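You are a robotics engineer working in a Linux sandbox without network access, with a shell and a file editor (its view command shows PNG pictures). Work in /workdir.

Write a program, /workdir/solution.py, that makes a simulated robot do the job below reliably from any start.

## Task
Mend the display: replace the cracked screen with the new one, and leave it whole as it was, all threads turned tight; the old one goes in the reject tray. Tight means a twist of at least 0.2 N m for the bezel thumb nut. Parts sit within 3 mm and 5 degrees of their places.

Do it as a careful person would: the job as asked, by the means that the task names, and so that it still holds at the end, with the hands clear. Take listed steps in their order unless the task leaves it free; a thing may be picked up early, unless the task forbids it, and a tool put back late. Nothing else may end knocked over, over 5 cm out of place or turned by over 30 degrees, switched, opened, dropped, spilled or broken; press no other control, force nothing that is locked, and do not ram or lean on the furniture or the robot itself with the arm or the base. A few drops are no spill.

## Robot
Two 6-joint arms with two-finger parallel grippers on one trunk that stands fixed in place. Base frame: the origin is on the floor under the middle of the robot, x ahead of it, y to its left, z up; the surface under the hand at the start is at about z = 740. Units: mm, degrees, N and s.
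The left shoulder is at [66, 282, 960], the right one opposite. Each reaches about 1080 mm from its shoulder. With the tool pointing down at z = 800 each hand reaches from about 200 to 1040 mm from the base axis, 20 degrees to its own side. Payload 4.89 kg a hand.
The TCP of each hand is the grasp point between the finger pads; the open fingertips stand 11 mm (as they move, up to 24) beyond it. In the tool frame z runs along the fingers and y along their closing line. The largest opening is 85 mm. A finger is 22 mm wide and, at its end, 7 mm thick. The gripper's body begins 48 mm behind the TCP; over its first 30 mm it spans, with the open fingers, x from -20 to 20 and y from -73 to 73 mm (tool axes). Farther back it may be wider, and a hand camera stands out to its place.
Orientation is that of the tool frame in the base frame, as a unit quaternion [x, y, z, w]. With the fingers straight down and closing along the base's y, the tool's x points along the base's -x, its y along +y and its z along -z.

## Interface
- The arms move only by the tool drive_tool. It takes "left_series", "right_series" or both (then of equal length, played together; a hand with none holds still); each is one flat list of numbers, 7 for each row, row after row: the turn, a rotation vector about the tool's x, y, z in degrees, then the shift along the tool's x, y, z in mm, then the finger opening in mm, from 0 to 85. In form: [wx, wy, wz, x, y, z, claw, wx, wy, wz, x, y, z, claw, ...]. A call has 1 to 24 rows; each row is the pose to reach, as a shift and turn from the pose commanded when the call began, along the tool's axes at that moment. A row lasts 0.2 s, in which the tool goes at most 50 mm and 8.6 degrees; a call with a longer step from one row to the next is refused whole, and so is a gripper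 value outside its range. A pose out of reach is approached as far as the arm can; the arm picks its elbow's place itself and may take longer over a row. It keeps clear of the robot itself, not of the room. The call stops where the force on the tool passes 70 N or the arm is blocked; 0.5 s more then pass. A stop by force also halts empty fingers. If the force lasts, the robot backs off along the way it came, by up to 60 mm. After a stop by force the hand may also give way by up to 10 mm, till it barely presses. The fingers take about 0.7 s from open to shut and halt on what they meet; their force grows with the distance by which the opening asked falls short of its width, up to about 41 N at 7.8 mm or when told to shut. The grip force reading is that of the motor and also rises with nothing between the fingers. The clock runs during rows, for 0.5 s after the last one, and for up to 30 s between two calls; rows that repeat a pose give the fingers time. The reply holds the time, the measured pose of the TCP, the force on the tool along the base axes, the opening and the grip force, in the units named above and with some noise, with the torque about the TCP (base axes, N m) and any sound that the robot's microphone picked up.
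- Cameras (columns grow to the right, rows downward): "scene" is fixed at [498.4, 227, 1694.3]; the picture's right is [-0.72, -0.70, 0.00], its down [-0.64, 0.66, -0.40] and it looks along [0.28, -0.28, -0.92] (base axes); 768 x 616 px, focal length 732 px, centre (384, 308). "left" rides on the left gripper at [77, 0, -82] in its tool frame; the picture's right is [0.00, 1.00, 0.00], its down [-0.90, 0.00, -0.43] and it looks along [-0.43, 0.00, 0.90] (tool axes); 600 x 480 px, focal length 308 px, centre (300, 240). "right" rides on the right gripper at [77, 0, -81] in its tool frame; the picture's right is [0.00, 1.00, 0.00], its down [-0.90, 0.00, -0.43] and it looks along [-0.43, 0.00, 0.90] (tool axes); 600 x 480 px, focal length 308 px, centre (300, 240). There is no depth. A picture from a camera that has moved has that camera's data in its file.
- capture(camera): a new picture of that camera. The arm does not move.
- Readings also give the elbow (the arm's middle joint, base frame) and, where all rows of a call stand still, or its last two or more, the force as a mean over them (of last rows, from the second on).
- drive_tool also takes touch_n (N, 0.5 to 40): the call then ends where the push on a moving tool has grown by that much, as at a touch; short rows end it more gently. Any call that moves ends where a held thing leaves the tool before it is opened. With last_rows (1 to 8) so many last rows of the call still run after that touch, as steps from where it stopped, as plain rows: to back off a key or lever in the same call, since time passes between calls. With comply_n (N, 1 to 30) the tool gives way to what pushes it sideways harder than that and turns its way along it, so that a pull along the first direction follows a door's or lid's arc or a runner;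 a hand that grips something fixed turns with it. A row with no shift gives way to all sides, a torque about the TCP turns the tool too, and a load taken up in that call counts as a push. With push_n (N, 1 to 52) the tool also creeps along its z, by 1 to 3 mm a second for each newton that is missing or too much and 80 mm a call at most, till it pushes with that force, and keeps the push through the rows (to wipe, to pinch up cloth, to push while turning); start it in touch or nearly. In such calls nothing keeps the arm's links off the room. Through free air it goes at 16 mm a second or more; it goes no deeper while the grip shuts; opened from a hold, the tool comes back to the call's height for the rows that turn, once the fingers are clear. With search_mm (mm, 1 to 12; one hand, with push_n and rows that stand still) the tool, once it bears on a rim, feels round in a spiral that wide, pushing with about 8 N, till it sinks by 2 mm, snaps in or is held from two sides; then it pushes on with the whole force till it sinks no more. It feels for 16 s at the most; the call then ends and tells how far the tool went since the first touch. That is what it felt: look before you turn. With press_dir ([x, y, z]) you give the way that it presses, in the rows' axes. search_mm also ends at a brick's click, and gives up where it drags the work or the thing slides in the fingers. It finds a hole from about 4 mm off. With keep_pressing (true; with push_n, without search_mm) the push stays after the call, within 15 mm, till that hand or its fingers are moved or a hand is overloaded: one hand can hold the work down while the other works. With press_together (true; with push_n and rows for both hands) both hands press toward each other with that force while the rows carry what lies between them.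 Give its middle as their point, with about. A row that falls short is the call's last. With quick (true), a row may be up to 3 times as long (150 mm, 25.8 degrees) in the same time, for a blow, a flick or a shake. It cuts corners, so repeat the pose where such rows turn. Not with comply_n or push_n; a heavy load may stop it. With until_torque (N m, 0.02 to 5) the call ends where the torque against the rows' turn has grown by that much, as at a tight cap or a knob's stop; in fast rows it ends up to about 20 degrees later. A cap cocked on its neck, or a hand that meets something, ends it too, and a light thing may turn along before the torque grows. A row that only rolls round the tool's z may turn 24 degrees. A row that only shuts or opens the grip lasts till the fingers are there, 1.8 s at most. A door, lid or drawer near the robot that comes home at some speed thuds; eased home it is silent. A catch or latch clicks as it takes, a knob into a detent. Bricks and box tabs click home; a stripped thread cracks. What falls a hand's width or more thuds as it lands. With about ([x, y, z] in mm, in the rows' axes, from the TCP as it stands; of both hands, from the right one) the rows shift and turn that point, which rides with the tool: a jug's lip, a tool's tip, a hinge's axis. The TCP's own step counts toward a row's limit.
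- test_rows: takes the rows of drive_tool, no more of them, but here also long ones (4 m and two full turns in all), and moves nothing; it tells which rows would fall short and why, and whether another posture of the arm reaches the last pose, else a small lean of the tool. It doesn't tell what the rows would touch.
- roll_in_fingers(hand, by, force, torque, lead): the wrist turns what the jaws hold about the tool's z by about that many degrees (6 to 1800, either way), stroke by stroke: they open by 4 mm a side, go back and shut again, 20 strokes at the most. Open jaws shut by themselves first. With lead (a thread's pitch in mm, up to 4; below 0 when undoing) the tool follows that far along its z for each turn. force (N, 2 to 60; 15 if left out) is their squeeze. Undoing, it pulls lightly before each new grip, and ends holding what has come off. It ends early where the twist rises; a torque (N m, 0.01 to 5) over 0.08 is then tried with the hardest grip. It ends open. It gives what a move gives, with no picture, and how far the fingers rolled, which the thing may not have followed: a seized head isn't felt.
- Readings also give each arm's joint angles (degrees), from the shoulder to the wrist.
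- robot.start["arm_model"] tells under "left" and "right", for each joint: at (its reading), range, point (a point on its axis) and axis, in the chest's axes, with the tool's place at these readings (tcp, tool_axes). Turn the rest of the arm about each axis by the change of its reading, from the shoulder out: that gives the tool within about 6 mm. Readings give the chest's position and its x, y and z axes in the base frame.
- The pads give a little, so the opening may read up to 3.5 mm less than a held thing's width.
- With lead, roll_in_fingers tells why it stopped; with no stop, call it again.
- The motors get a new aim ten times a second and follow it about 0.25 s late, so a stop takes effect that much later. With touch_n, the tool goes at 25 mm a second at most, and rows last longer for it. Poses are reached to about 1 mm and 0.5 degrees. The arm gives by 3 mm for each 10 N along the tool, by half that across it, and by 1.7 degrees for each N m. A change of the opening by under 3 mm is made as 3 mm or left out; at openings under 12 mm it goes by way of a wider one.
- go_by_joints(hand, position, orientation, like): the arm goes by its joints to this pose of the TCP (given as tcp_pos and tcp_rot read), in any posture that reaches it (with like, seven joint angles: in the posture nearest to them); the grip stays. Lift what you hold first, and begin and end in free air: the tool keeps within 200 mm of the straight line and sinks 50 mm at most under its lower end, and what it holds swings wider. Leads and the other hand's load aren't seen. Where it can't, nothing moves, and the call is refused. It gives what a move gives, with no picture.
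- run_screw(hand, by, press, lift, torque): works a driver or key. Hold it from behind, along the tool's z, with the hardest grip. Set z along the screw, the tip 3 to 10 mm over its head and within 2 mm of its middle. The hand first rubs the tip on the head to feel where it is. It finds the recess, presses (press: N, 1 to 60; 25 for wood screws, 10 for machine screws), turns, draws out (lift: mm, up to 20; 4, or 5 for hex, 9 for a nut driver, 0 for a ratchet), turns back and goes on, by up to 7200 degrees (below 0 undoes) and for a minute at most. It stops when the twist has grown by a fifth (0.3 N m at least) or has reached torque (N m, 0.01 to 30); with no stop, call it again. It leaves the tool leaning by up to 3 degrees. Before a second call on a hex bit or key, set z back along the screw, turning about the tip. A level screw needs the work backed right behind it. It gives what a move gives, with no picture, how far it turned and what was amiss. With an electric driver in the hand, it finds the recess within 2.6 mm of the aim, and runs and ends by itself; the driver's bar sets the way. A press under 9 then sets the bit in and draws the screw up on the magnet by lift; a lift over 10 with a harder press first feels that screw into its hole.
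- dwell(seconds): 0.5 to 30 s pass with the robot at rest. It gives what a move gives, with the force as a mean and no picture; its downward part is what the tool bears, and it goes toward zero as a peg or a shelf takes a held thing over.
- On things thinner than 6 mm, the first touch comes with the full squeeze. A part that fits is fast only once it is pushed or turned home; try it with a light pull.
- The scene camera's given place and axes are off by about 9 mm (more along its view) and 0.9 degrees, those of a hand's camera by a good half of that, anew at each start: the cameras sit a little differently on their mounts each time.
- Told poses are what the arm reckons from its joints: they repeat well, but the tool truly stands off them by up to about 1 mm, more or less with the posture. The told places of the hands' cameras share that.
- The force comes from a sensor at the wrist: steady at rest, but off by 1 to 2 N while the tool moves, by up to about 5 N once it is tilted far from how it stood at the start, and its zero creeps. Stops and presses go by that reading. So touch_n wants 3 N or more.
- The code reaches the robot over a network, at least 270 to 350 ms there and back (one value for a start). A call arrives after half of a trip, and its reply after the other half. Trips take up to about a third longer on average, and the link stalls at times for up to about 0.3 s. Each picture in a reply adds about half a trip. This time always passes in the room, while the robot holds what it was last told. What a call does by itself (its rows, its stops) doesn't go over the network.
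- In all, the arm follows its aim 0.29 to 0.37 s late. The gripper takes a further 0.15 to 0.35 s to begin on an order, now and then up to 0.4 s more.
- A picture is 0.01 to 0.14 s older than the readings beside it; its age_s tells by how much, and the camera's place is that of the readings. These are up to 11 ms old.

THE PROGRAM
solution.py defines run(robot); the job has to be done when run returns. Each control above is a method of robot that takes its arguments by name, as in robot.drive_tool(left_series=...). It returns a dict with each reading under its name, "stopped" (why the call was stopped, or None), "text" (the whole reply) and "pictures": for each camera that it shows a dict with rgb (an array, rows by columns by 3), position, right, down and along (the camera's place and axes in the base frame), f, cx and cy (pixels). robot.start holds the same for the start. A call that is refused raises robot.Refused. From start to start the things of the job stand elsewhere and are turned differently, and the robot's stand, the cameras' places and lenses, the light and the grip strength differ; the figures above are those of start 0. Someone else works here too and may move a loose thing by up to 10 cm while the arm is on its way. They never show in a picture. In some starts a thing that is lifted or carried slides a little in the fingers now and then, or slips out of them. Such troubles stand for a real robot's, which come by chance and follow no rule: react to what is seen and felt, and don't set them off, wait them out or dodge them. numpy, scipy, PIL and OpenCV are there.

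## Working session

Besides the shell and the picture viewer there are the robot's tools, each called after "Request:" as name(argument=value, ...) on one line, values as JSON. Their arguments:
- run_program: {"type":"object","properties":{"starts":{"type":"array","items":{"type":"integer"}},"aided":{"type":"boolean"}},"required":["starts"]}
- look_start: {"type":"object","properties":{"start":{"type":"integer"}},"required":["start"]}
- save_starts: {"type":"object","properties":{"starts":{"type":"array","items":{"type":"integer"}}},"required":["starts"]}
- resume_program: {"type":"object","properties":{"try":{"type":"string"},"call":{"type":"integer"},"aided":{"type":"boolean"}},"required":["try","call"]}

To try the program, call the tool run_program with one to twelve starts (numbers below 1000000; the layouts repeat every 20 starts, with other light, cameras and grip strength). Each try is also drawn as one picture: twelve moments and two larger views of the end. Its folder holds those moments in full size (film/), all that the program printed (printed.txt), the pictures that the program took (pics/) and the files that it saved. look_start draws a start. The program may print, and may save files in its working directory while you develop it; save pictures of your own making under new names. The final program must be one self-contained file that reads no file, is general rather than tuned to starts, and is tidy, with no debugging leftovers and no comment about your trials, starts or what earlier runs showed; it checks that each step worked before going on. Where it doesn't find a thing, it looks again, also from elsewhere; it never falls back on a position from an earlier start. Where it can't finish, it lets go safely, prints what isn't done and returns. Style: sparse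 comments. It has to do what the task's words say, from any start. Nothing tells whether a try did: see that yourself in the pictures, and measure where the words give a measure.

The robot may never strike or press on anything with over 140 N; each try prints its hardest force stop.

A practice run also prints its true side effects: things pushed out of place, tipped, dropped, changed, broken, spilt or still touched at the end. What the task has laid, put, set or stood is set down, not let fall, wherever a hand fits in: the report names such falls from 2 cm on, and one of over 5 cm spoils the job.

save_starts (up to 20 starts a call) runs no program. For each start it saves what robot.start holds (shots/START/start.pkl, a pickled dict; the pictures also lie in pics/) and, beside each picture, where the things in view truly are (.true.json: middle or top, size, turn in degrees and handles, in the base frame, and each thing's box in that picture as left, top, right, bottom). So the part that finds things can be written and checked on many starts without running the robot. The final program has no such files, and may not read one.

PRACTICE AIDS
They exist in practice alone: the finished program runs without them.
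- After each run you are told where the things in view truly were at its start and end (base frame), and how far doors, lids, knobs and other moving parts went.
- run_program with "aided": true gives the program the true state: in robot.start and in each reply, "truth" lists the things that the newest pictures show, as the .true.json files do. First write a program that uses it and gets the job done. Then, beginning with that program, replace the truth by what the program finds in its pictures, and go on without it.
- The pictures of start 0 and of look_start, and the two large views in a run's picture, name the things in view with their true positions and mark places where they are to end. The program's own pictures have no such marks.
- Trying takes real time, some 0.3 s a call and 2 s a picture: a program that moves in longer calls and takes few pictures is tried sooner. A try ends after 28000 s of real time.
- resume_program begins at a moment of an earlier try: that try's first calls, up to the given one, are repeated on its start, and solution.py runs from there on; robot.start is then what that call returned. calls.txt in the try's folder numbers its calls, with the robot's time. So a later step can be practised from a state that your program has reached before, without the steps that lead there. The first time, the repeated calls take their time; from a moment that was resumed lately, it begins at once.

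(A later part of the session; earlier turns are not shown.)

```bash
cd /workdir; cat dev/vision.py
```

```text
"""Replace the cracked screen of the shelf display. Units: mm, degrees, N."""
from contextlib import suppress

import cv2
import numpy as np
from scipy.optimize import least_squares
from scipy.spatial.transform import Rotation as Rot

# Heights above the work board.
PCB_TOP, SCREEN_TOP, WINDOW_TOP, BEZEL_TOP, STUD_TOP, NUT_TOP = 18, 27, 32, 36, 48, 56
CRADLE_TOP, RAIL_TOP, TRAY_FLOOR, TRAY_RIM = 32, 9, 4, 26
TABLE, CLEAR = -10, NUT_TOP + 30
BOARD_Z = 750.0
STUD = 84.0
PITCH, THREAD, PILOT = 1.0, 6.4, 5.7
SNUG, ENOUGH, TIGHT = 0.11, 0.26, 0.33
STROKE, NUT_GAP = 330.0, 38.0
TRIES = 10

UP = np.array([0.0, 0.0, 1.0])
FREE = (6, 6, 6, 3, 3, 4)
LEVEL = (6, 6, 0.001, 0.001, 0.001, 4)
HELD = (6, 6, 6, 0.001, 4, 4)
UPRIGHT = (6, 6, 6, 0.001, 0.001, 0.001)
FLIP = Rot.from_euler("x", 180, degrees=True)


class Failed(Exception):
    """The job cannot go on."""


class Retry(Exception):
    """The step has to begin again by looking for its part."""


# ---------------------------------------------------------------- geometry

class Pose:
    def __init__(self, p, R):
        self.p, self.R = np.array(p, float), R

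    def __mul__(self, other):
        return Pose(self.at(other.p), self.R * other.R)

    def inv(self):
        return Pose(-self.R.inv().apply(self.p), self.R.inv())

    def at(self, points):
        return np.asarray(points, float) @ self.R.as_matrix().T + self.p

    def nudged(self, step):
        return self * Pose(step[:3], Rot.from_rotvec(step[3:], degrees=True))

    def shifted(self, x=0.0, y=0.0, z=0.0):
        return Pose(self.at([x, y, z]), self.R)

    def raised(self, height):
        return Pose(self.p + UP * height, self.R)

    def at_height(self, z):
        return self.raised(z - self.p[2])

    def facing(self, heading):
        """The same pose of a symmetric part, its x axis nearest to the heading."""
        return self if abs(wrap(self.yaw - heading)) <= 90 else self.nudged([0, 0, 0, 0, 0, 180])

    @property
    def yaw(self):
        x = self.R.apply([1, 0, 0])
        return np.degrees(np.arctan2(x[1], x[0])) % 360

    @property
    def tilt(self):
        return np.degrees(np.arccos(min(1.0, abs(self.R.apply(UP)[2]))))


def wrap(angle):
    return (angle + 180) % 360 - 180


def flat(p, yaw):
    return Pose(p, Rot.from_euler("z", yaw, degrees=True))


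def hanging(p, heading):
    """A tool pose with the fingers down and the camera toward the heading."""
    return Pose(p, flat(p, heading).R * FLIP)


def apart(a, b):
    return np.linalg.norm((a.p - b.p)[:2])


def box(xs, ys, zs):
    return np.array([(x, y, z) for x in xs for y in ys for z in zs], float)


def tip(opening):
    """How far the fingertips stand beyond the TCP."""
    return np.sqrt(57.15 ** 2 - (opening / 2 - 5.7) ** 2) - 33.15


# ---------------------------------------------------------------- part models

BOARD_RGB = np.array([62.0, 95.0, 72.0])
LIGHT = np.array([1.0, 1.0, 1.0]) / 3
GREEN = np.array([-0.5, 1.0, -0.5])
BLUE = np.array([-0.5, -0.5, 1.0])
PALE = np.array([0.15, 0.15, 0.7])
RED = np.array([1.0, 0.0, 0.0])
BLACK = -GREEN - [0.0, 0.5, 0.0]
ANY = np.zeros(3)


def line(a, b, out, tint, drop=0.0, step=2.5):
    """Edge points: place, outward normal, the colour that falls off outward, depth of the side face."""
    n = max(2, int(np.linalg.norm(np.subtract(b, a)) / step) + 1)
    return np.column_stack([np.linspace(a, b, n), np.tile([*out, *tint, drop], (n, 1))])


def frame(length, width, z, tint, drop=0.0, hole=False, corner=2.5, at=(0, 0)):
    l, w, s = length / 2, width / 2, -1 if hole else 1
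    sides = [line((corner - l, k * w, z), (l - corner, k * w, z), (0, k * s, 0), tint, drop) for k in (-1, 1)]
    ends = [line((k * l, corner - w, z), (k * l, w - corner, z), (k * s, 0, 0), tint, drop, 1.2) for k in (-1, 1)]
    return np.vstack(sides + ends) + np.r_[at, np.zeros(8)]


def circle(x, z, radius, tint, n=40):
    a = np.arange(n) * 2 * np.pi / n
    out = np.column_stack([np.cos(a), np.sin(a), np.zeros(n)])
    return np.column_stack([out * radius + [x, 0, z], out, np.tile([*tint, 0.0], (n, 1))])


class Kind:
    """A part, with its origin in the middle of its top face and x along its length.

    zones are bands (from, to, feature, weight) round its outline, for the coarse search at the given levels;
    rests are the heights of what it may lie flat on.
    """

    def __init__(self, name, size, edges, zones=(), bite=0.0, least=0.6, slack=FREE, round_=False, pair=0.0,
                 levels=(0,), rests=(0,)):
        self.name, self.edges, self.zones, self.round, self.pair = name, np.vstack(edges), zones, round_, pair
        self.length, self.width, self.height = size
        self.bite, self.least, self.slack, self.levels, self.rests = bite, least, slack, levels, rests

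    def distance(self, u, v):
        if self.round:
            return np.hypot(u, v) - self.width / 2
        return np.maximum(np.abs(u) - self.length / 2, np.abs(np.abs(v) - self.pair) - self.width / 2)

    def corners(self, margin=0.0):
        l, w = self.length / 2 + margin, self.width / 2 + margin
        return box((-l, l), (-w, w), (0, -self.height))


def nut_edges(x, z):
    return [circle(x, z, 12.5, ANY), circle(x, z, 3.6, -LIGHT, 20)]


BEZEL_EDGES = [frame(204.6, 55.6, 0, BLACK, 15.3), frame(117, 34, 0, -LIGHT, 3, hole=True)]
HOLE_EDGES = [circle(k * STUD, 0, 4.0, ANY, 32) for k in (-1, 1)]
BEZEL_ZONES = [(-9, -1, "green", -0.4), (-9, -1, "light", -0.2), (4, 14, "green", 0.4)]
RIM_EDGES = [frame(197.9, 49, 1.5, -RED, corner=4)] + [
    line((k * 66, -20, 14.3), (k * 66, 20, 14.3), (k, 0, 0), BLACK, 12.8, 1.2) for k in (-1, 1)]
PAD_EDGES = [frame(18.2, 2.2, 1.5, RED, corner=0.8, at=(x, y)) for x in (-21, 21) for y in (-8, -2, 2, 8)]
WALL_EDGES = [line((k * 63.15, -18, 14.3), (k * 63.15, 18, 14.3), (-k, 0, 0), BLACK, 12.8, 1.2) for k in (-1, 1)]

LYING = {"levels": (0, 12, 25, 38), "rests": (0, TABLE, TRAY_FLOOR, RAIL_TOP)}

DISPLAY = Kind("display", (204, 55, 17), BEZEL_EDGES + nut_edges(STUD, 20) + nut_edges(-STUD, 20), BEZEL_ZONES,
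               least=0.45)
BEZEL = Kind("bezel", (204, 55, 17), BEZEL_EDGES + HOLE_EDGES, BEZEL_ZONES, bite=12.5, least=0.45, **LYING)
HOUSING = Kind("housing", (204, 55, 18), RIM_EDGES, least=0.45, slack=LEVEL)
EMPTY_HOUSING = Kind("empty housing", (204, 55, 18), RIM_EDGES + PAD_EDGES + WALL_EDGES, least=0.45, slack=LEVEL)
WINDOW = Kind("window", (125, 42, 5),
              [frame(125, 42.2, 1.3, BLUE, 3.3), frame(119, 35.9, 1.3, BLUE, 0.6, hole=True)],
              [(-4, 1, "blue", 0.6), (-16, -7, "blue", -0.2), (5, 12, "blue", -0.2)], bite=3.7, **LYING)
SCREEN = Kind("screen", (125, 42, 9), [frame(125.2, 42, 0, PALE), frame(119.7, 36.2, 0, LIGHT, hole=True)],
              [(-3.5, 0.5, "light", 0.5), (-14, -5, "light", -0.4), (-21, -5, "green", -0.2)], bite=6.0, **LYING)
NUT = Kind("nut", (26, 26, 20), nut_edges(0, 0),
           [(-8, -1, "green", -0.4), (3, 9, "green", 0.4), (-8, -2, "light", 0.2), (-13, -10, "light", -0.2)],
           bite=14.0, least=0.55, slack=UPRIGHT, round_=True,
           levels=(0, TABLE, BEZEL_TOP), rests=(0, TABLE, WINDOW_TOP, BEZEL_TOP))
STUD_END = Kind("stud", (6, 6, 30), [circle(0, 0, 2.1, LIGHT, 24)], least=0.7, slack=LEVEL, round_=True)
TRAY = Kind("tray", (180, 95, 26), [frame(180, 95, 0, -BLUE, corner=12)],
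            [(-14, -2, "yellow", 0.5), (-48, -14, "yellow", 0.2), (5, 16, "yellow", -0.3)], least=0.4, slack=LEVEL)
RAILS = Kind("rails", (200, 8, 9), [frame(200, 8, 0, BLACK, 9, corner=1, at=(0, y)) for y in (-38.5, 38.5)],
             [(-4, 0, "green", -0.5), (7, 16, "green", 0.5)], least=0.3, slack=LEVEL, pair=38.5)


# ---------------------------------------------------------------- vision

def camera_pose(picture):
    axes = np.column_stack([picture[k] for k in ("right", "down", "along")])
    return Pose(picture["position"], Rot.from_matrix(axes))


class View:
    """A picture, white-balanced on the green board, with its camera's corrected pose."""

    def __init__(self, picture, told=None, fix=np.zeros(6)):
        self.told = told or camera_pose(picture)
        self.camera = self.told.nudged(fix)
        self.f = picture["f"]
        self.centre = np.array([picture["cx"], picture["cy"]]) - 0.5
        rgb = np.asarray(picture["rgb"], np.float32)
        r, g, b = cv2.blur(rgb, (5, 5)).transpose(2, 0, 1)
        board = (g > 1.18 * r) & (g > 1.06 * b) & (g > 35)
        if board.mean() > 0.01:
            rgb = rgb * (BOARD_RGB / np.median(rgb[board], axis=0)).astype(np.float32)
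        self.rgb = rgb
        self.clear = np.ones(rgb.shape[:2], np.float32)

    def project(self, points, camera=None):
        camera = camera or self.camera
        q = (points - camera.p) @ camera.R.as_matrix()
        return q[..., :2] / np.maximum(q[..., 2:], 1.0) * self.f + self.centre

    def hide(self, corners):
        hull = cv2.convexHull(self.project(corners).clip(-3000, 3000).round().astype(np.int32))
        cv2.fillConvexPoly(self.clear, hull, 0.0)

    def hide_gripper(self, tool, opening):
        w, t = opening / 2, tip(opening)
        for k in (-1, 1):
            finger = np.vstack([box((-12, 12), (k * w, k * (w + 9)), (t + 1, t - 40)),
                                box((-14, 14), (k * w, k * (w + 22)), (t - 30, t - 60))])
            links = np.vstack([box((-20, 20), (k * (w + 2), k * (w + 30)), (t - 42, t - 60)),
                               box((-20, 20), (k * 20, k * 76), (-55,))])
            self.hide(tool.at(finger))
            self.hide(tool.at(links))
        self.hide(tool.at(box((-20, 20), (-45, 45), (-55, -62))))

    def sees(self, pixels):
        return sample(self.clear, pixels[None])[0] > 0.99

    def from_above(self, pose, half, step):
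        """Colour features on a grid in the pose's plane, zero where it is not seen."""
        u, v = (np.arange(-(h // step), h // step + 1) * step for h in half)
        pixels = self.project(pose.at(np.stack(np.meshgrid(u, v, [0.0], indexing="ij"), -1)[:, :, 0]))
        rgb = sample(cv2.GaussianBlur(self.rgb, (0, 0), 0.7), pixels)
        seen = sample(self.clear, pixels) > 0.99
        light = rgb.mean(2) + 10
        green, blue = rgb @ GREEN / light, rgb @ BLUE / light
        features = {"light": np.clip(np.log(light / 86) / 0.5, -1, 1),
                    "green": np.tanh((green - 0.13) / 0.07) * (blue > -0.5) - (blue <= -0.5),
                    "blue": np.tanh((blue - 0.3) / 0.12),
                    "yellow": np.tanh((-blue - 0.5) / 0.15),
                    "grey": light, "seen": 1.0}
        return {name: (image * seen).astype(np.float32) for name, image in features.items()}


def sample(image, pixels):
    return cv2.remap(image, pixels.astype(np.float32), None, cv2.INTER_LINEAR)


def candidates(view, kind, near, radius, turn, count=4):
    """The best coarse matches (score, pose) within a radius and a turn of a level pose."""
    step = min(2.0, kind.width / 12) if kind.round else 2.0
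    size = int((np.hypot(kind.length, kind.width + 2 * kind.pair) / 2 + 16) / step)
    span = int(radius / step)
    half = (span + size + 0.5) * step
    features = view.from_above(flat(near.p, 0), (half, half), step)
    x, y = np.mgrid[-size:size + 1, -size:size + 1] * step
    yaws = near.yaw + (np.zeros(1) if kind.round else np.arange(-(turn // 3), turn // 3 + 1) * 3)
    scores = []
    for yaw in np.radians(yaws):
        d = kind.distance(x * np.cos(yaw) + y * np.sin(yaw), y * np.cos(yaw) - x * np.sin(yaw))
        kernels = {}
        for low, high, feature, weight in kind.zones:
            zone = (d >= low) & (d <= high)
            kernels[feature] = kernels.get(feature, 0) + zone * weight / zone.sum()
        scores.append(sum(cv2.matchTemplate(features[f], k.astype(np.float32), cv2.TM_CCORR)
                          for f, k in kernels.items()))
    best, which = np.max(scores, 0), np.argmax(scores, 0)
    found = []
    for _ in range(count):
        i, j = np.unravel_index(best.argmax(), best.shape)
        found.append((best[i, j], flat(near.p + [(i - span) * step, (j - span) * step, 0], yaws[which[i, j]])))
        cv2.circle(best, (int(j), int(i)), int(12 / step), -9.0, -1)
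    return found


def find_edges(view, pose, edges, reach):
    """For each model point, the best matching edge within reach pixels across it."""
    points, out, tint = edges[:, :3].copy(), edges[:, 3:6], edges[:, 6:9]
    points[:, 2] -= edges[:, 9] * (((pose.inv().at(view.camera.p) - points) * out).sum(1) > 0)
    pixels = view.project(pose.at(points))
    along = view.project(pose.at(points + np.cross(UP, out))) - pixels
    along /= np.linalg.norm(along, axis=1, keepdims=True) + 1e-9
    normal = along[:, ::-1] * [1, -1]
    normal *= np.sign(((view.project(pose.at(points + out)) - pixels) * normal).sum(1))[:, None]
    s = np.arange(-reach - 1, reach + 1.01, 0.5)
    track = pixels[:, None] + s[:, None] * normal[:, None]
    colours = sum(sample(view.rgb, track + k * along[:, None]) for k in (-1.2, 0, 1.2)) / 3
    fall = colours[:, :-2] - colours[:, 2:]
    slope = np.where(tint.any(1)[:, None], (fall * tint[:, None]).sum(2), np.linalg.norm(fall, axis=2) * 0.6)
    s, inner = s[2:-2], slope[:, 1:-1]
    is_peak = (inner >= slope[:, :-2]) & (inner >= slope[:, 2:]) & (inner > 3)
    peaks = inner * is_peak * (sample(view.clear, track[:, 2:-2]) > 0.99)
    best = (np.sqrt(peaks) * (1 - 0.5 * (s / reach) ** 2)).argmax(1)
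    rows = np.arange(len(points))
    a, b, c = (slope[rows, best + k] for k in range(3))
    offset = s[best] + 0.25 * (a - c) / np.minimum(a - 2 * b + c, -1e-6)
    seen = view.sees(pixels - 2 * normal) & view.sees(pixels + 2 * normal)
    return (points, normal, pixels + offset[:, None] * normal), seen, seen & (peaks[rows, best] > 0)


class Fit(Pose):
    """A fitted pose, with the edges that it rests on and their share of those in sight."""

    def __init__(self, pose, view, edges, support):
        super().__init__(pose.p, pose.R)
        self.view, self.edges, self.support = view, edges, support


def misses(view, pose, edges, camera=None):
    points, normal, pixels = edges
    return ((view.project(pose.at(points), camera) - pixels) * normal).sum(1)


def softened(r, scale):
    return np.sign(r) * np.sqrt(np.log1p((r / scale) ** 2)) * scale


def fit(view, kind, guess, slack=None, reaches=(8, 5, 3, 2)):
    """Pull the part's edges onto the picture; slack says how far each of its six freedoms may go."""
    slack = np.array(slack or kind.slack, float)
    step = np.zeros(6)
    for reach in reaches:
        edges, seen, hit = find_edges(view, guess.nudged(step), kind.edges, reach)
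        r, *moved = (misses(view, guess.nudged(step + d), edges)[hit] for d in np.eye(7, 6, -1) * 0.01)
        slopes = (np.array(moved) - r) / 0.01
        change = np.zeros(6)
        for _ in range(25):
            weighted = slopes / (1 + ((r + change @ slopes) * 4 / reach) ** 2)
            change = -np.linalg.solve(weighted @ slopes.T + np.diag(slack ** -2), weighted @ r + step / slack ** 2)
        step = step + change
    pose = guess.nudged(step)
    good = hit & (np.abs(misses(view, pose, edges)) < 1.2)
    ends = np.abs(kind.edges[:, 3]) > 0.7
    support = min(good[k].sum() / max(seen[k].sum(), 0.3 * k.sum()) for k in (ends, ~ends))
    result = Fit(pose, view, [e[good] for e in edges], support)
    result.dbg = (edges[0], seen, good, kind)  # DEBUG
    return result


def best_fit(view, kind, guesses, plausible=lambda pose: True, slack=None, least=None):
    """The first sure fit from these guesses, else the best fair one, else None."""
    best = None
    for guess in guesses:
        found = fit(view, kind, guess, slack)
        if found.support > (best.support if best else least or kind.least) and plausible(found):
            best = found
        if best and best.support > kind.least + 0.28:
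            break
    return best


def guesses_round(view, kind, near, radius, turn, heights):
    """Poses to start a fit from: where the part is expected, coarse matches, then these tipped."""
    yield near
    matches = [match for z in heights for match in candidates(view, kind, flat(near.p, near.yaw).at_height(z), radius, turn)]
    matches.sort(key=lambda match: apart(match[1], near) / 1000 - match[0])
    poses = [pose for score, pose in matches if score > 0.15]
    yield from poses[:8]
    if kind.slack is FREE:
        for roll, pitch in ((0, 10), (0, -10), (0, 22), (0, -22), (25, 0), (-25, 0), (15, 12), (-15, 12), (15, -12), (-15, -12)):
            yield from (pose.nudged([0, 0, 0, roll, pitch, 0]) for pose in poses[:4])


def spot(view, kind, near, radius, turn, heights=None, plausible=lambda pose: True):
    return best_fit(view, kind, guesses_round(view, kind, near, radius, turn, heights or [near.p[2]]), plausible)


def levelled(found, kind, heights, rise=2.2, tilt=1.8):
    """The fit again with the part level, if it lies at one of these heights."""
    z = min(heights, key=lambda z: abs(z - found.p[2]))
    if kind.slack is LEVEL or found.tilt > tilt or abs(z - found.p[2]) > rise * (1 + kind.round):
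        return found
    camera = found.view.camera.p
    p = camera + (found.p - camera) * (z - camera[2]) / (found.p[2] - camera[2])
    level = fit(found.view, kind, flat(p, found.yaw), LEVEL, (5, 3, 2))
    return level if level.support > found.support - 0.3 else found


def lies_at(view, kind, target):
    """Whether a level part at the target explains the picture about as well as any pose near it."""
    level = fit(view, kind, target, LEVEL, (5, 3, 2))
    free = max(fit(view, kind, target.nudged([0, 0, abs(turn), 0, turn, 0])).support for turn in (0, 3, -3))
    return apart(level, target) < 2.5 and level.support > max(0.5, free - 0.12)


def calibrate(fits, guess):
    """The camera correction with which all fits of one part agree, and the part's pose."""
    slack = np.array([20, 20, 0.01, 0.1, 0.1, 5, 8, 8, 8, 1.5, 1.5, 1.5])

    def cost(x):
        r = [misses(f.view, guess.nudged(x[:6]), f.edges, f.view.told.nudged(x[6:])) for f in fits]
        return np.r_[softened(np.concatenate(r), scale), x / slack]

    x = np.zeros(12)
    for scale in (20, 0.6):
        x = least_squares(cost, x, x_scale=np.minimum(slack, 1)).x
    return x[6:], guess.nudged(x[:6]), np.median(np.abs(cost(x)))


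def crack_share(view, screen):
    """The share of a screen's face that thin bright lines cover."""
    face = view.from_above(screen, (52, 14), 0.5)
    seen = cv2.erode(face["seen"], np.ones((9, 9))) > 0
    ridges = cv2.morphologyEx(face["grey"], cv2.MORPH_TOPHAT, np.ones((7, 7)))
    return ((ridges > 25) & seen).sum() / max(seen.sum(), 1)
```

```bash
cd /workdir; cat dev/arm.py
```

```text
# ---------------------------------------------------------------- arms

SHORT = "it fell short"


class Arm:
    """One arm: the pose it was last told (aim), its readings, its camera and what it holds."""

    def __init__(self, robot, name):
        self.robot, self.name, self.side = robot, name, 1 if name == "left" else -1
        self.outward = 180 - 90 * self.side
        self.root = np.add(robot.start["chest position"], robot.start["arm_model"][name]["point"][0])
        self.read(robot.start)
        self.aim, self.claw = self.pose, min(self.opening, 85.0)
        self.mount = self.pose.inv() * camera_pose(robot.start["pictures"][name])
        self.fix = np.zeros(6)
        self.site = self.load = self.grip = None

    def read(self, reply):
        position, rotation, force, moment, self.opening, joints = (
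            reply[f"{self.name}_{key}"]
            for key in ("tcp_pos", "tcp_rot", "wrist_force", "moment", "opening", "joint angles"))
        self.pose = Pose(position, Rot.from_quat(rotation))
        self.force, self.moment = np.array(reply.get(f"{self.name}_mean force", force)), np.array(moment)
        self.mid_heading = 180 - self.side * joints[0]
        self.heading = self.mid_heading + self.side * joints[6]
        self.stopped = reply["stopped"]

    def spare_reach(self, p):
        """How much farther out the hanging hand could go at this point."""
        limit = np.hypot(np.sqrt(817 ** 2 - (p[2] + 242 - self.root[2]) ** 2) + 100, 133)
        return limit - np.linalg.norm((p - self.root)[:2])

    def within_reach(self, p):
        inward = (self.root - p) * [1, 1, 0]
        return p + inward / np.linalg.norm(inward) * max(0.0, 12 - self.spare_reach(p))

    def play(self, poses, turns=None, **options):
        """Run poses as rows, and keep track of the aim where the call stops early."""
        steps = [self.aim.inv() * pose for pose in poses]
        turns = turns or [step.R.as_rotvec(degrees=True) for step in steps]
        series = [float(v) for step, turn in zip(steps, turns) for v in (*turn, *step.p, self.claw)]
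        self.read(self.robot.drive_tool(**{f"{self.name}_series": series}, **options))
        start, self.aim = self.aim, poses[-1]
        if self.stopped:
            way = self.aim.p - start.p
            share = np.clip((self.pose.p - start.p) @ way / max(way @ way, 1e-6), 0, 1)
            turn = Rot.from_euler("z", wrap(self.pose.yaw - self.aim.yaw) * (abs(turns[-1][2]) > 5), degrees=True)
            self.aim = Pose(start.p + share * way, turn * self.aim.R)
        if np.linalg.norm(self.aim.p - self.pose.p) > 5 or abs(wrap(self.aim.yaw - self.pose.yaw)) > 3:
            self.aim, self.stopped = self.pose, self.stopped or SHORT
        if self.load and self.opening < self.load.kind.width - 6:
            self.lose()

    def lose(self):
        part, self.load = self.load, None
        part.pose = flat(self.aim.at(self.grip.p), (self.aim * self.grip).yaw)
        raise Retry(f"the {part.name} slipped out of the fingers")

    def move(self, goal, claw=None, step=35.0, touch=None):
        """Go straight to a pose, the wrist turning within its range. Returns whether it touched."""
        self.claw = self.claw if claw is None else claw
        start = self.aim
        heading = self.heading + wrap(start.yaw - self.heading)
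        turn = wrap(goal.yaw - heading)
        if abs(heading + turn - self.mid_heading) > 172 and abs(turn) > 10:
            turn -= 360 * np.sign(turn)
        leans = [(hanging(p.p, p.yaw).inv() * p).R.as_rotvec(degrees=True) for p in (start, goal)]
        way = goal.p - start.p
        rows = int(max(np.linalg.norm(way) / step, (abs(turn) + np.linalg.norm(leans[1] - leans[0])) / 8)) + 1
        path = [hanging(start.p + way * t, heading + turn * t).nudged([0, 0, 0, *(leans[0] * (1 - t) + leans[1] * t)])
                for t in np.arange(1, rows + 1) / rows]
        path += [] if touch else path[-1:] * 2
        for first in range(0, len(path), 20):
            self.play(path[first:first + 20], **({"touch_n": touch} if touch else {}))
            if self.stopped and touch and self.stopped != SHORT:
                return True
            if self.stopped:
                raise Retry(f"the {self.name} arm was stopped: {self.stopped}")
        if not touch and np.linalg.norm(way) > 10:
            drift = self.aim.inv() * self.pose
            self.aim = self.aim.nudged(0.2 * np.r_[drift.p, drift.R.as_rotvec(degrees=True)])
        return False

    def lift(self, height, step=35.0):
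        self.move(self.aim.raised(height), step=step)

    def feel(self):
        """The force on the hand at rest."""
        self.play([self.aim] * 3)
        return self.force

    def set_claw(self, opening):
        self.claw = opening
        self.play([self.aim])

    def roll(self, angle, step, climb, **options):
        """Turn the hand about its own axis, counter-clockwise from above, while it climbs."""
        rows = int(np.ceil(abs(angle) / step))
        turns = [np.array([0.0, 0.0, -angle * i / rows]) for i in range(1, rows + 1)]
        self.play([self.aim.nudged([0, 0, climb * t[2] / angle, *t]) for t in turns], turns, **options)

    def wind_to(self, heading, climb=0.0):
        angle = heading - self.heading - wrap(self.aim.yaw - self.heading)
        if abs(angle) > 0.5:
            self.roll(angle, 23.5, climb)

    def look(self):
        """A new picture. The camera's place is counted from the TCP's reading, so that both share their errors."""
        picture = self.robot.capture(camera=self.name)["pictures"][self.name]
        self.pose = Pose(self.pose.p, camera_pose(picture).R * self.mount.R.inv())
        view = View(picture, self.pose * self.mount, self.fix)
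        view.hide_gripper(self.pose, self.opening)
        return view

    def travel(self, p, heading, claw=None):
        """Go to a point, with the fingertips above all work on the way."""
        goal = hanging(self.within_reach(np.array(p, float)), heading)
        z = self.site.p[2] + CLEAR
        if self.aim.p[2] < z - 2:
            self.move(self.aim.at_height(z))
        if goal.p[2] < z - 2:
            self.move(goal.at_height(z), claw)
        self.move(goal, claw)

    def probe(self, p, span):
        """The height of the top near a point, felt with shut fingers."""
        touching = hanging(p + UP * tip(0), self.outward)
        self.move(touching.at_height(self.aim.p[2]), 0)
        if not self.move(touching.raised(-span), step=2, touch=4):
            raise Retry("the fingers did not feel the nut")
        self.lift(-1)
        top = self.pose.p[2] - tip(0)
        self.lift(12)
        return top

    def loosen(self):
        """Open fingers that are shut on anything but the load."""
        if not self.load and self.claw == 0:
            self.set_claw(min(85.0, self.opening + 12))

    def release(self):
        part, self.load = self.load, None
        part.pose = self.pose * self.grip
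        self.set_claw(part.kind.width + 12)
        self.lift(part.kind.bite + 8, step=8)
```

```bash
cd /workdir; cat dev/job.py
```

```text
# ---------------------------------------------------------------- the job

class Part:
    """A part: its height in the display, where it was last known to be, and where it may be put down."""

    def __init__(self, name, kind, seat=None, cracked=None):
        self.name, self.kind, self.seat, self.cracked = name, kind, seat, cracked
        self.pose = self.home = self.target = None
        self.misses, self.gap = 0, 0.0


def on_board(arm, ahead, left, up):
    """A level pose along the display, counted from the board under the display's middle."""
    return flat(arm.site.at([ahead, left, up]), arm.site.yaw + 90)


def next_offset(tried):
    """The offset at which a part most likely goes in, given those at which it did not."""
    grid = np.stack(np.mgrid[-30:31, -30:31], -1) / 10
    chance = np.exp(-np.linalg.norm(grid, axis=2) / 0.45)
    for offset in tried:
        chance *= 1 - 0.85 * np.exp(-(np.linalg.norm(grid - offset, axis=2) / 0.6) ** 4)
    return grid.reshape(-1, 2)[cv2.GaussianBlur(chance, (0, 0), 3).argmax()]


class Job:
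    def __init__(self, robot):
        self.robot = robot
        self.left, self.right = Arm(robot, "left"), Arm(robot, "right")
        self.nuts = {arm: Part(f"{arm.name} nut", NUT, NUT_TOP) for arm in (self.left, self.right)}
        self.bezel = Part("bezel", BEZEL, BEZEL_TOP)
        self.window = Part("window", WINDOW, WINDOW_TOP)
        self.old = Part("cracked screen", SCREEN, SCREEN_TOP, cracked=True)
        self.new = Part("new screen", SCREEN, SCREEN_TOP, cracked=False)
        self.tray = Part("tray", TRAY)
        self.rails = Part("rails", RAILS)
        self.busy = None

    def steps(self):
        left, right = self.left, self.right
        return [("find the display with the left hand", self.survey, left),
                ("find the display with the right hand", self.survey, right),
                ("take the right nut off", self.remove_nut, right),
                ("take the left nut off", self.remove_nut, left),
                ("take the bezel off", self.park, left, self.bezel, 35),
                ("take the window out", self.park, left, self.window, -48),
                ("put the cracked screen in the tray", self.reject, right),
                ("put the new screen in", self.refit, right, self.new, EMPTY_HOUSING),
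                ("put the window back", self.refit, left, self.window, HOUSING),
                ("put the bezel back", self.refit, left, self.bezel, HOUSING),
                ("screw the left nut on", self.screw_on, left),
                ("screw the right nut on", self.screw_on, right),
                ("turn the right nut snug", self.tighten, right, SNUG),
                ("tighten the left nut", self.tighten, left, TIGHT),
                ("tighten the right nut", self.tighten, right, TIGHT),
                ("check the left nut", self.tighten, left, TIGHT)]

    # ---- finding things

    def rough_display(self, arm):
        """Yield likely places of the display: from the first pictures, then from new ones."""
        if self.left.site:
            yield on_board(self.left, 0, 0, BEZEL_TOP)
        middle = flat((750, 0, BOARD_Z + BEZEL_TOP), 90)
        views = {name: View(picture) for name, picture in self.robot.start["pictures"].items()}
        for hand in (self.left, self.right):
            views[hand.name].hide_gripper(views[hand.name].told * hand.mount.inv(), 85)
        found = [candidates(view, DISPLAY, middle, 300, 45, 1)[0] for view in views.values()]
        yield from (pose for score, pose in sorted(found, key=lambda c: -c[0]) if score > 0.35)
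        for x, y in ((750, 50), (650, 200), (850, 200), (650, -50)):
            arm.move(hanging(arm.within_reach(np.array([x, y * arm.side, BOARD_Z + 280])), 180), 85)
            yield candidates(arm.look(), DISPLAY, middle, 300, 90, 1)[0][1].facing(90)

    def survey(self, arm):
        """Find the display, and true up the hand's camera on it from several sides and by touch."""
        for rough in self.rough_display(arm):
            arm.move(hanging(arm.within_reach(rough.p + UP * 130), arm.outward), 85)
            display = spot(arm.look(), DISPLAY, rough, 70, 20)
            if display:
                break
        else:
            raise Retry("the display is not to be seen")
        fits = [display]
        for turn, ahead, out, height in ((180, 0, 0, 75), (90, 35, -50, 85), (90, 35, 60, 85), (0, 0, 65, 110),
                                         (0, -55, 10, 90), (0, 0, 0, 70)):
            p = display.p + [ahead, out * arm.side, height]
            arm.move(hanging(arm.within_reach(p), arm.outward + turn * arm.side))
            fits.append(spot(arm.look(), DISPLAY, display, 25, 6))
        fits = [found for found in fits if found and found.tilt < 3]
        if len(fits) < 6:
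            raise Retry("the display does not show clearly")
        arm.fix, display, _ = calibrate(fits, flat(display.p, display.yaw))
        arm.lift(10)
        board = arm.probe(display.at([arm.side * STUD, 0, NUT_TOP - BEZEL_TOP]), 14) - NUT_TOP
        arm.fix, display, misfit = calibrate(fits, display.at_height(board + BEZEL_TOP))
        if misfit > 0.6:
            raise Retry("the pictures of the display do not agree")
        arm.site = flat(display.at_height(board).p, display.yaw - 90)
        self.nuts[arm].pose = on_board(arm, 0, STUD * arm.side, NUT_TOP)
        self.nuts[arm].home = on_board(arm, -80, STUD * arm.side, NUT.height)
        if arm is self.left:
            for part in (self.bezel, self.window, self.old):
                part.pose = on_board(arm, 0, 0, part.seat)
            self.new.pose = on_board(arm, -60, -260, RAIL_TOP + SCREEN.height)
            self.tray.pose = on_board(arm, 70, -250, TRAY_RIM)
            self.rails.pose = flat(arm.site.at([50, 250, RAIL_TOP]), arm.site.yaw)

    @staticmethod
    def look_at(arm, p, height, heading=None):
        arm.travel(p + UP * height, heading or arm.outward, None if arm.load else 85)
        return arm.look()

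    def view_display(self, arm):
        return self.look_at(arm, arm.site.at([0, 8 * arm.side, 0]), CLEAR)

    def close_look(self, arm, part, pose):
        kind = part.kind
        heading = arm.outward if kind is RAILS else self.heading(arm, part, pose)
        aside = flat(pose.p, heading).at([-55 * kind.round, 0, 0])
        height = max(arm.site.p[2] + CLEAR - pose.p[2], 60) + 50 * (kind in (TRAY, RAILS))
        return self.look_at(arm, aside, height, heading)

    def find(self, arm, part):
        """Look for a part where it was last seen and then round about, and measure it from close by."""
        kind, last = part.kind, part.pose
        lowest = arm.site.p[2] + kind.height
        others = [nut.pose for nut in self.nuts.values() if kind is NUT and nut is not part]

        def plausible(pose):
            if part.cracked is not None and (crack_share(pose.view, pose) > 0.025) != part.cracked:
                return False
            return pose.tilt < 40 and -14 < pose.p[2] - lowest < 55 and all(apart(pose, p) > 15 for p in others)

        def search(view, near, radius, turn):
            if arm.load:
                view.hide((arm.pose * arm.grip).at(arm.load.kind.corners(2)))
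            return spot(view, kind, near, radius, turn, [lowest + z for z in kind.levels], plausible)

        found = search(arm.look() if arm.load else self.close_look(arm, part, last), last, 20, 12)
        for dx, dy in ((0, 0), (-70, 80), (70, 80), (70, -80), (-70, -80), (0, -160), (0, 160), (-150, 0), (150, 0)):
            if found:
                break
            p = last.at_height(lowest).p + [dx, dy, 0]
            rough = search(self.look_at(arm, p, 170), flat(p, last.yaw), 150, 90)
            found = rough and search(self.close_look(arm, part, rough), rough, 20, 12)
        if not found:
            raise Retry(f"the {part.name} is not to be seen")
        seated = apart(found, arm.site) < 4 or self.on_stud(arm, found)
        heights = [arm.site.p[2] + part.seat + part.gap] if seated else [lowest + z for z in kind.rests]
        part.pose = levelled(found, kind, heights)
        return part.pose

    @staticmethod
    def on_stud(arm, pose):
        return apart(pose, on_board(arm, 0, STUD * arm.side, 0)) < 3.5

    @staticmethod
    def heading(arm, part, pose):
        if part.kind.round:
            return arm.outward + arm.side * (0, 0, 90, 45, 135)[part.misses % 5]
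        heading = pose.facing(arm.outward).yaw
        return heading if 40 < heading < 320 else (heading + 180) % 360

    # ---- handling things

    def take(self, arm, part):
        if not arm.load:
            self.find(arm, part)
            self.grasp(arm, part)

    def grasp(self, arm, part):
        kind = part.kind
        heading = self.heading(arm, part, part.pose)
        found = flat(part.pose.p, heading) if kind.round else part.pose.facing(heading)
        goal = found * Pose([self.grip_place(arm, part, found), 0, tip(kind.width) - kind.bite], FLIP)
        part.misses += 1
        above = goal.shifted(z=-kind.bite - 8)
        arm.travel(above.p, heading, kind.width + 14)
        if found.tilt > 1:
            arm.move(above)
        if arm.move(goal, step=3, touch=5):
            raise Retry(f"the fingers met something beside the {part.name}")
        for _ in range(3):
            if abs(goal.p[2] - arm.pose.p[2]) > 0.5:
                arm.lift(0.7 * (goal.p[2] - arm.pose.p[2]))
        empty = arm.feel()
        arm.set_claw(0)
        if not -3.5 < arm.opening - kind.width < 1.6:
            raise Retry(f"the fingers missed the {part.name}")
        if np.hypot(*(arm.force - empty)[:2]) > 1.5:
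            arm.move(Pose(arm.pose.p, arm.aim.R).at_height(arm.aim.p[2]))
        start = arm.aim
        arm.load, arm.grip = part, Pose((arm.pose.inv() * found).p * [1, 0, 1], FLIP)
        arm.lift(8, step=2.5)
        if arm.feel()[2] < empty[2] - 2.2:
            arm.move(start, step=2.5, touch=5)
            arm.load = None
            raise Retry(f"something came along with the {part.name}")
        part.misses = 0

    @staticmethod
    def grip_place(arm, part, found):
        """Where along its length to take a part: elsewhere after misses, and so that its seat is in reach."""
        if part.kind.round:
            return 0.0
        uphill = 1 if found.R.apply([1, 0, 0])[2] >= 0 else -1
        usual = next((d for d in range(0, 28, 2) if arm.spare_reach(arm.site.at([0, d * arm.side, 90])) > 12), 28)
        return (usual, usual, 26 * uphill, -26 * uphill, 42 * uphill, -42 * uphill)[part.misses % 6]

    @staticmethod
    def check_grip(arm):
        """Measure how the part lies in the fingers."""
        view, kind = arm.look(), arm.load.kind
        expected = arm.pose * arm.grip
        pivot = arm.pose.shifted(z=tip(kind.width) - kind.bite / 2)
        slides = sorted(((x, turn) for x in range(-12, 13, 4) for turn in range(-16, 17, 4)), key=np.linalg.norm)
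        guesses = (pivot.nudged([x, 0, 0, 0, turn, 0]) * pivot.inv() * expected for x, turn in slides)
        found = best_fit(view, kind, guesses, slack=LEVEL if kind.round else HELD, least=0.5)
        if not found or kind.round and apart(found, expected) < 2.2:
            return
        if expected.tilt < 1:
            found = levelled(found, kind, [expected.p[2]], 1.5, 0.8)
        arm.grip = arm.pose.inv() * found

    def carry(self, arm, target):
        """Bring the held part above its target: lengthwise and over the studs at the display, lower beyond it."""
        kind, held = arm.load.kind, arm.aim * arm.grip

        def height(pose):
            ahead, left, _ = np.abs(arm.site.inv().at(pose.p))
            near = ahead < 45 + kind.width / 2 and left < 120 + kind.length / 2
            return arm.site.p[2] + (STUD_TOP if near else TRAY_RIM) + 8 + kind.height

        way = [target]
        if not kind.round and min(apart(pose, arm.site) for pose in (held, target)) < 30 < apart(held, target):
            way.insert(0, on_board(arm, 0, arm.side * (115 + kind.length / 2), 0).facing(target.yaw))
        rise = max(height(held), height(way[0]) - 25) - held.at(kind.corners())[:, 2].min() - kind.height
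        if rise > 1:
            arm.lift(rise, step=20)
        self.check_grip(arm)
        held = arm.aim * arm.grip
        if held.tilt > 2:
            arm.move(flat(held.p, held.yaw) * arm.grip.inv())
        for pose in way:
            if arm.move(pose.at_height(height(pose)) * arm.grip.inv(), step=10, touch=6):
                arm.lift(10)
                raise Retry(f"something is in the way of the {arm.load.name}")
            self.check_grip(arm)

    @staticmethod
    def lower(arm, target, above, below):
        """Lower the held part till it bears, slowly near the target. Returns how far above it the part is then."""
        goal = target * arm.grip.inv()
        if not arm.move(goal.raised(above), step=4, touch=4) and not arm.move(goal.raised(-below), step=1.2, touch=3.5):
            raise Retry(f"the {arm.load.name} found nothing to rest on")
        return arm.pose.p[2] - goal.p[2]

    def set_down(self, arm, target):
        target = target.facing(arm.outward)
        self.carry(arm, target)
        if self.lower(arm, target, 5, 20) > 10:
            raise Retry(f"something is in the way of the {arm.load.name}")
        arm.release()

    def insert(self, arm, target, rim):
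        """Lower the held part into its seat, which begins rim above the target, feeling round for it."""
        part, target = arm.load, target.facing(arm.outward)
        self.carry(arm, target)
        tried = []
        for _ in range(12):
            goal = Pose(target.p + [*next_offset(tried), 0], target.R)
            if tried:
                arm.move(goal.raised(rim + 3) * arm.grip.inv())
            if self.lower(arm, goal, rim + 2, 4) < 2:
                return
            tried.append(((arm.pose * arm.grip).p - target.p)[:2])
            arm.lift(4)
            self.check_grip(arm)
        self.set_down(arm, part.home)
        raise Retry(f"the {part.name} does not go in")

    # ---- the flat parts

    def park(self, arm, part, ahead):
        if not part.home:
            rails = self.find(arm, self.rails).facing(0)
            part.home = flat(rails.at([ahead, 0, part.kind.height]), rails.yaw + 90)
        self.take(arm, part)
        self.set_down(arm, part.home)

    def rejected(self, arm):
        tray = self.find(arm, self.tray)
        corners = tray.inv().at(self.find(arm, self.old).at(SCREEN.corners()))
        return (np.abs(corners[:, :2]) < [TRAY.length / 2, TRAY.width / 2]).all() and corners[:, 2].max() < 2

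    def reject(self, arm):
        if not arm.load:
            if self.rejected(arm):
                return
            self.grasp(arm, self.old)
        self.carry(arm, self.tray.pose.facing(arm.outward))
        self.set_down(arm, self.find(arm, self.tray).raised(TRAY_FLOOR + SCREEN.height - TRAY_RIM))
        if not self.rejected(arm):
            raise Retry("the cracked screen does not lie in the tray")

    def refit(self, arm, part, housing):
        if not arm.load:
            near = on_board(arm, 0, 0, PCB_TOP)
            found = best_fit(self.view_display(arm), housing, [near.shifted(x) for x in (0, 2, -2)])
            if found:
                part.target = found.raised(part.seat - PCB_TOP)
            elif not part.target:
                raise Retry("the housing does not show clearly")
            self.find(arm, part)
            part.home = part.home or flat(part.pose.p, part.pose.yaw)
            self.grasp(arm, part)
        self.insert(arm, part.target, 16 if part is self.bezel else CRADLE_TOP - part.seat + part.kind.height)
        arm.release()
        if not lies_at(self.view_display(arm), part.kind, part.target):
            raise Retry(f"the {part.name} does not lie in its seat")

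    # ---- the nuts

    def reach_nut(self, arm):
        """Put the open fingers round the nut on its stud."""
        nut = self.nuts[arm]
        top = nut.pose.at_height(arm.site.p[2] + NUT_TOP + nut.gap)
        arm.travel(top.p + UP * (tip(NUT.width) + 8), arm.outward, NUT_GAP)
        if arm.move(arm.aim.raised(-8 - NUT.bite), step=3, touch=5):
            raise Retry(f"the fingers met something beside the {nut.name}")

    @staticmethod
    def regrip_nut(arm, angle):
        """Take the nut anew with the wrist wound back. Returns the twist that the open hand reads."""
        if arm.claw != NUT_GAP:
            arm.set_claw(NUT_GAP)
        arm.wind_to(arm.mid_heading + angle)
        idle = arm.moment[2]
        arm.set_claw(0)
        if abs(arm.opening - NUT.width) > 3.5:
            raise Retry("the fingers missed the nut")
        return idle

    def measure_gap(self, arm):
        """Let go of the nut and feel how far it stands above its old height."""
        nut = self.nuts[arm]
        arm.set_claw(NUT_GAP)
        arm.lift(NUT.bite + 12)
        seat = nut.pose.at_height(arm.site.p[2] + NUT_TOP)
        nut.gap = arm.probe(seat.raised(nut.gap).p, 8) - seat.p[2]
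        return nut.gap

    def undo_nut(self, arm):
        nut = self.nuts[arm]
        self.reach_nut(arm)
        empty = arm.feel()[2]
        for _ in range(12):
            self.regrip_nut(arm, -STROKE / 2)
            gap = min(nut.gap + PITCH * STROKE / 360, THREAD)
            arm.roll(STROKE, 23.6, gap - nut.gap)
            nut.gap = gap
            if gap == THREAD and self.nut_lifts_off(arm, empty):
                arm.load, arm.grip = nut, Pose([0, 0, tip(NUT.width) - NUT.bite], FLIP)
                return
        raise Retry(f"the {nut.name} does not come off")

    @staticmethod
    def nut_lifts_off(arm, empty):
        """Lift the nut off its stud, unless the display's weight hangs on it."""
        start = arm.aim
        for height in (3.5, PILOT + 3):
            arm.move(start.raised(height), step=1.5)
            if arm.feel()[2] < empty - 1.7:
                arm.move(start, step=1.5)
                return False
        return True

    def remove_nut(self, arm):
        nut = self.nuts[arm]
        if not arm.load:
            if self.on_stud(arm, self.find(arm, nut)):
                self.undo_nut(arm)
            else:
                self.grasp(arm, nut)
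        self.set_down(arm, nut.home)

    def start_nut(self, arm):
        """Set the nut on its stud. It stays in the fingers."""
        nut = self.nuts[arm]
        if not arm.load:
            near = on_board(arm, 0, arm.side * STUD, STUD_TOP)
            guesses = [near.shifted(x, y) for x in (0, 1.5, -1.5) for y in (0, 1.5, -1.5)]
            stud = best_fit(self.view_display(arm), STUD_END, guesses, lambda pose: apart(pose, near) < 4)
            nut.target = (stud or near).raised(NUT.height - PILOT)
            if self.on_stud(arm, self.find(arm, nut)):
                return self.reach_nut(arm)
            self.grasp(arm, nut)
        self.insert(arm, nut.target, PILOT)
        arm.load, nut.pose, nut.gap = None, arm.pose * arm.grip, THREAD

    def screw_on(self, arm):
        """Run the nut down till it nearly bears. One nut tightened alone would tip the bezel."""
        nut = self.nuts[arm]
        self.start_nut(arm)
        for _ in range(5):
            angle, jammed = (0.88 * nut.gap - 0.1) / PITCH * 360, False
            while angle > 1 and not jammed:
                self.regrip_nut(arm, STROKE / 2)
                stroke = min(angle, STROKE)
                arm.roll(-stroke, 23.6, -PITCH * stroke / 360, until_torque=0.2)
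                nut.gap -= PITCH * stroke / 360
                angle, jammed = angle - stroke, arm.stopped
            if abs(self.measure_gap(arm)) < 0.5 or -1.5 < nut.gap < 0:
                return
            if jammed and nut.gap > 1.5:
                self.undo_nut(arm)
                break
            self.reach_nut(arm)
        raise Retry(f"the {nut.name} does not run down")

    def tighten(self, arm, torque):
        """Turn the nut on in small steps, till the hand feels the torque or slips at well over the one asked for."""
        nut = self.nuts[arm]
        self.reach_nut(arm)
        idle = self.regrip_nut(arm, STROKE / 2)
        twists = []
        for _ in range(int(STROKE / 5)):
            arm.roll(-5, 5, 0)
            twists.append(arm.moment[2] - idle)
            if twists[-1] >= torque or max(twists) > ENOUGH and np.argmax(twists) < len(twists) - 14:
                break
        gap = self.measure_gap(arm)
        if max(twists) < min(torque, ENOUGH):
            raise Retry(f"the {nut.name} does not get tight")
        if not -1.5 < gap < 0.8:
            raise Retry(f"the {nut.name} is not at its old height")

    # ---- running

    @staticmethod
    def retire(arm):
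        if arm.site:
            arm.travel(arm.site.at([-170, 330 * arm.side, 200]), 180, 85)

    def attempt(self, step, arm, *args):
        for _ in range(TRIES):
            try:
                if self.busy and self.busy is not arm:
                    self.retire(self.busy)
                self.busy = arm
                arm.loosen()
                return step(arm, *args)
            except Retry as why:
                print(f"Setback: {why}.")
        raise Failed

    def let_go(self):
        """Put down what is held, and take the hand clear."""
        arm = self.busy
        with suppress(Retry):
            if arm.load and arm.load.home:
                self.set_down(arm, arm.load.home)
        with suppress(Retry):
            if arm.load:
                arm.move(arm.aim.raised(-120), step=2, touch=3.5)
                arm.release()
        with suppress(Retry):
            arm.loosen()
            self.retire(arm)


def run(robot):
    job = Job(robot)
    steps = job.steps()
    try:
        while steps:
            job.attempt(*steps[0][1:])
            steps.pop(0)
    except (Failed, robot.Refused) as why:
        print(f"Giving up. {why}")
    job.let_go()
    print(f"Not done: {'; '.join(step[0] for step in steps)}." if steps else "The display is mended.")
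```

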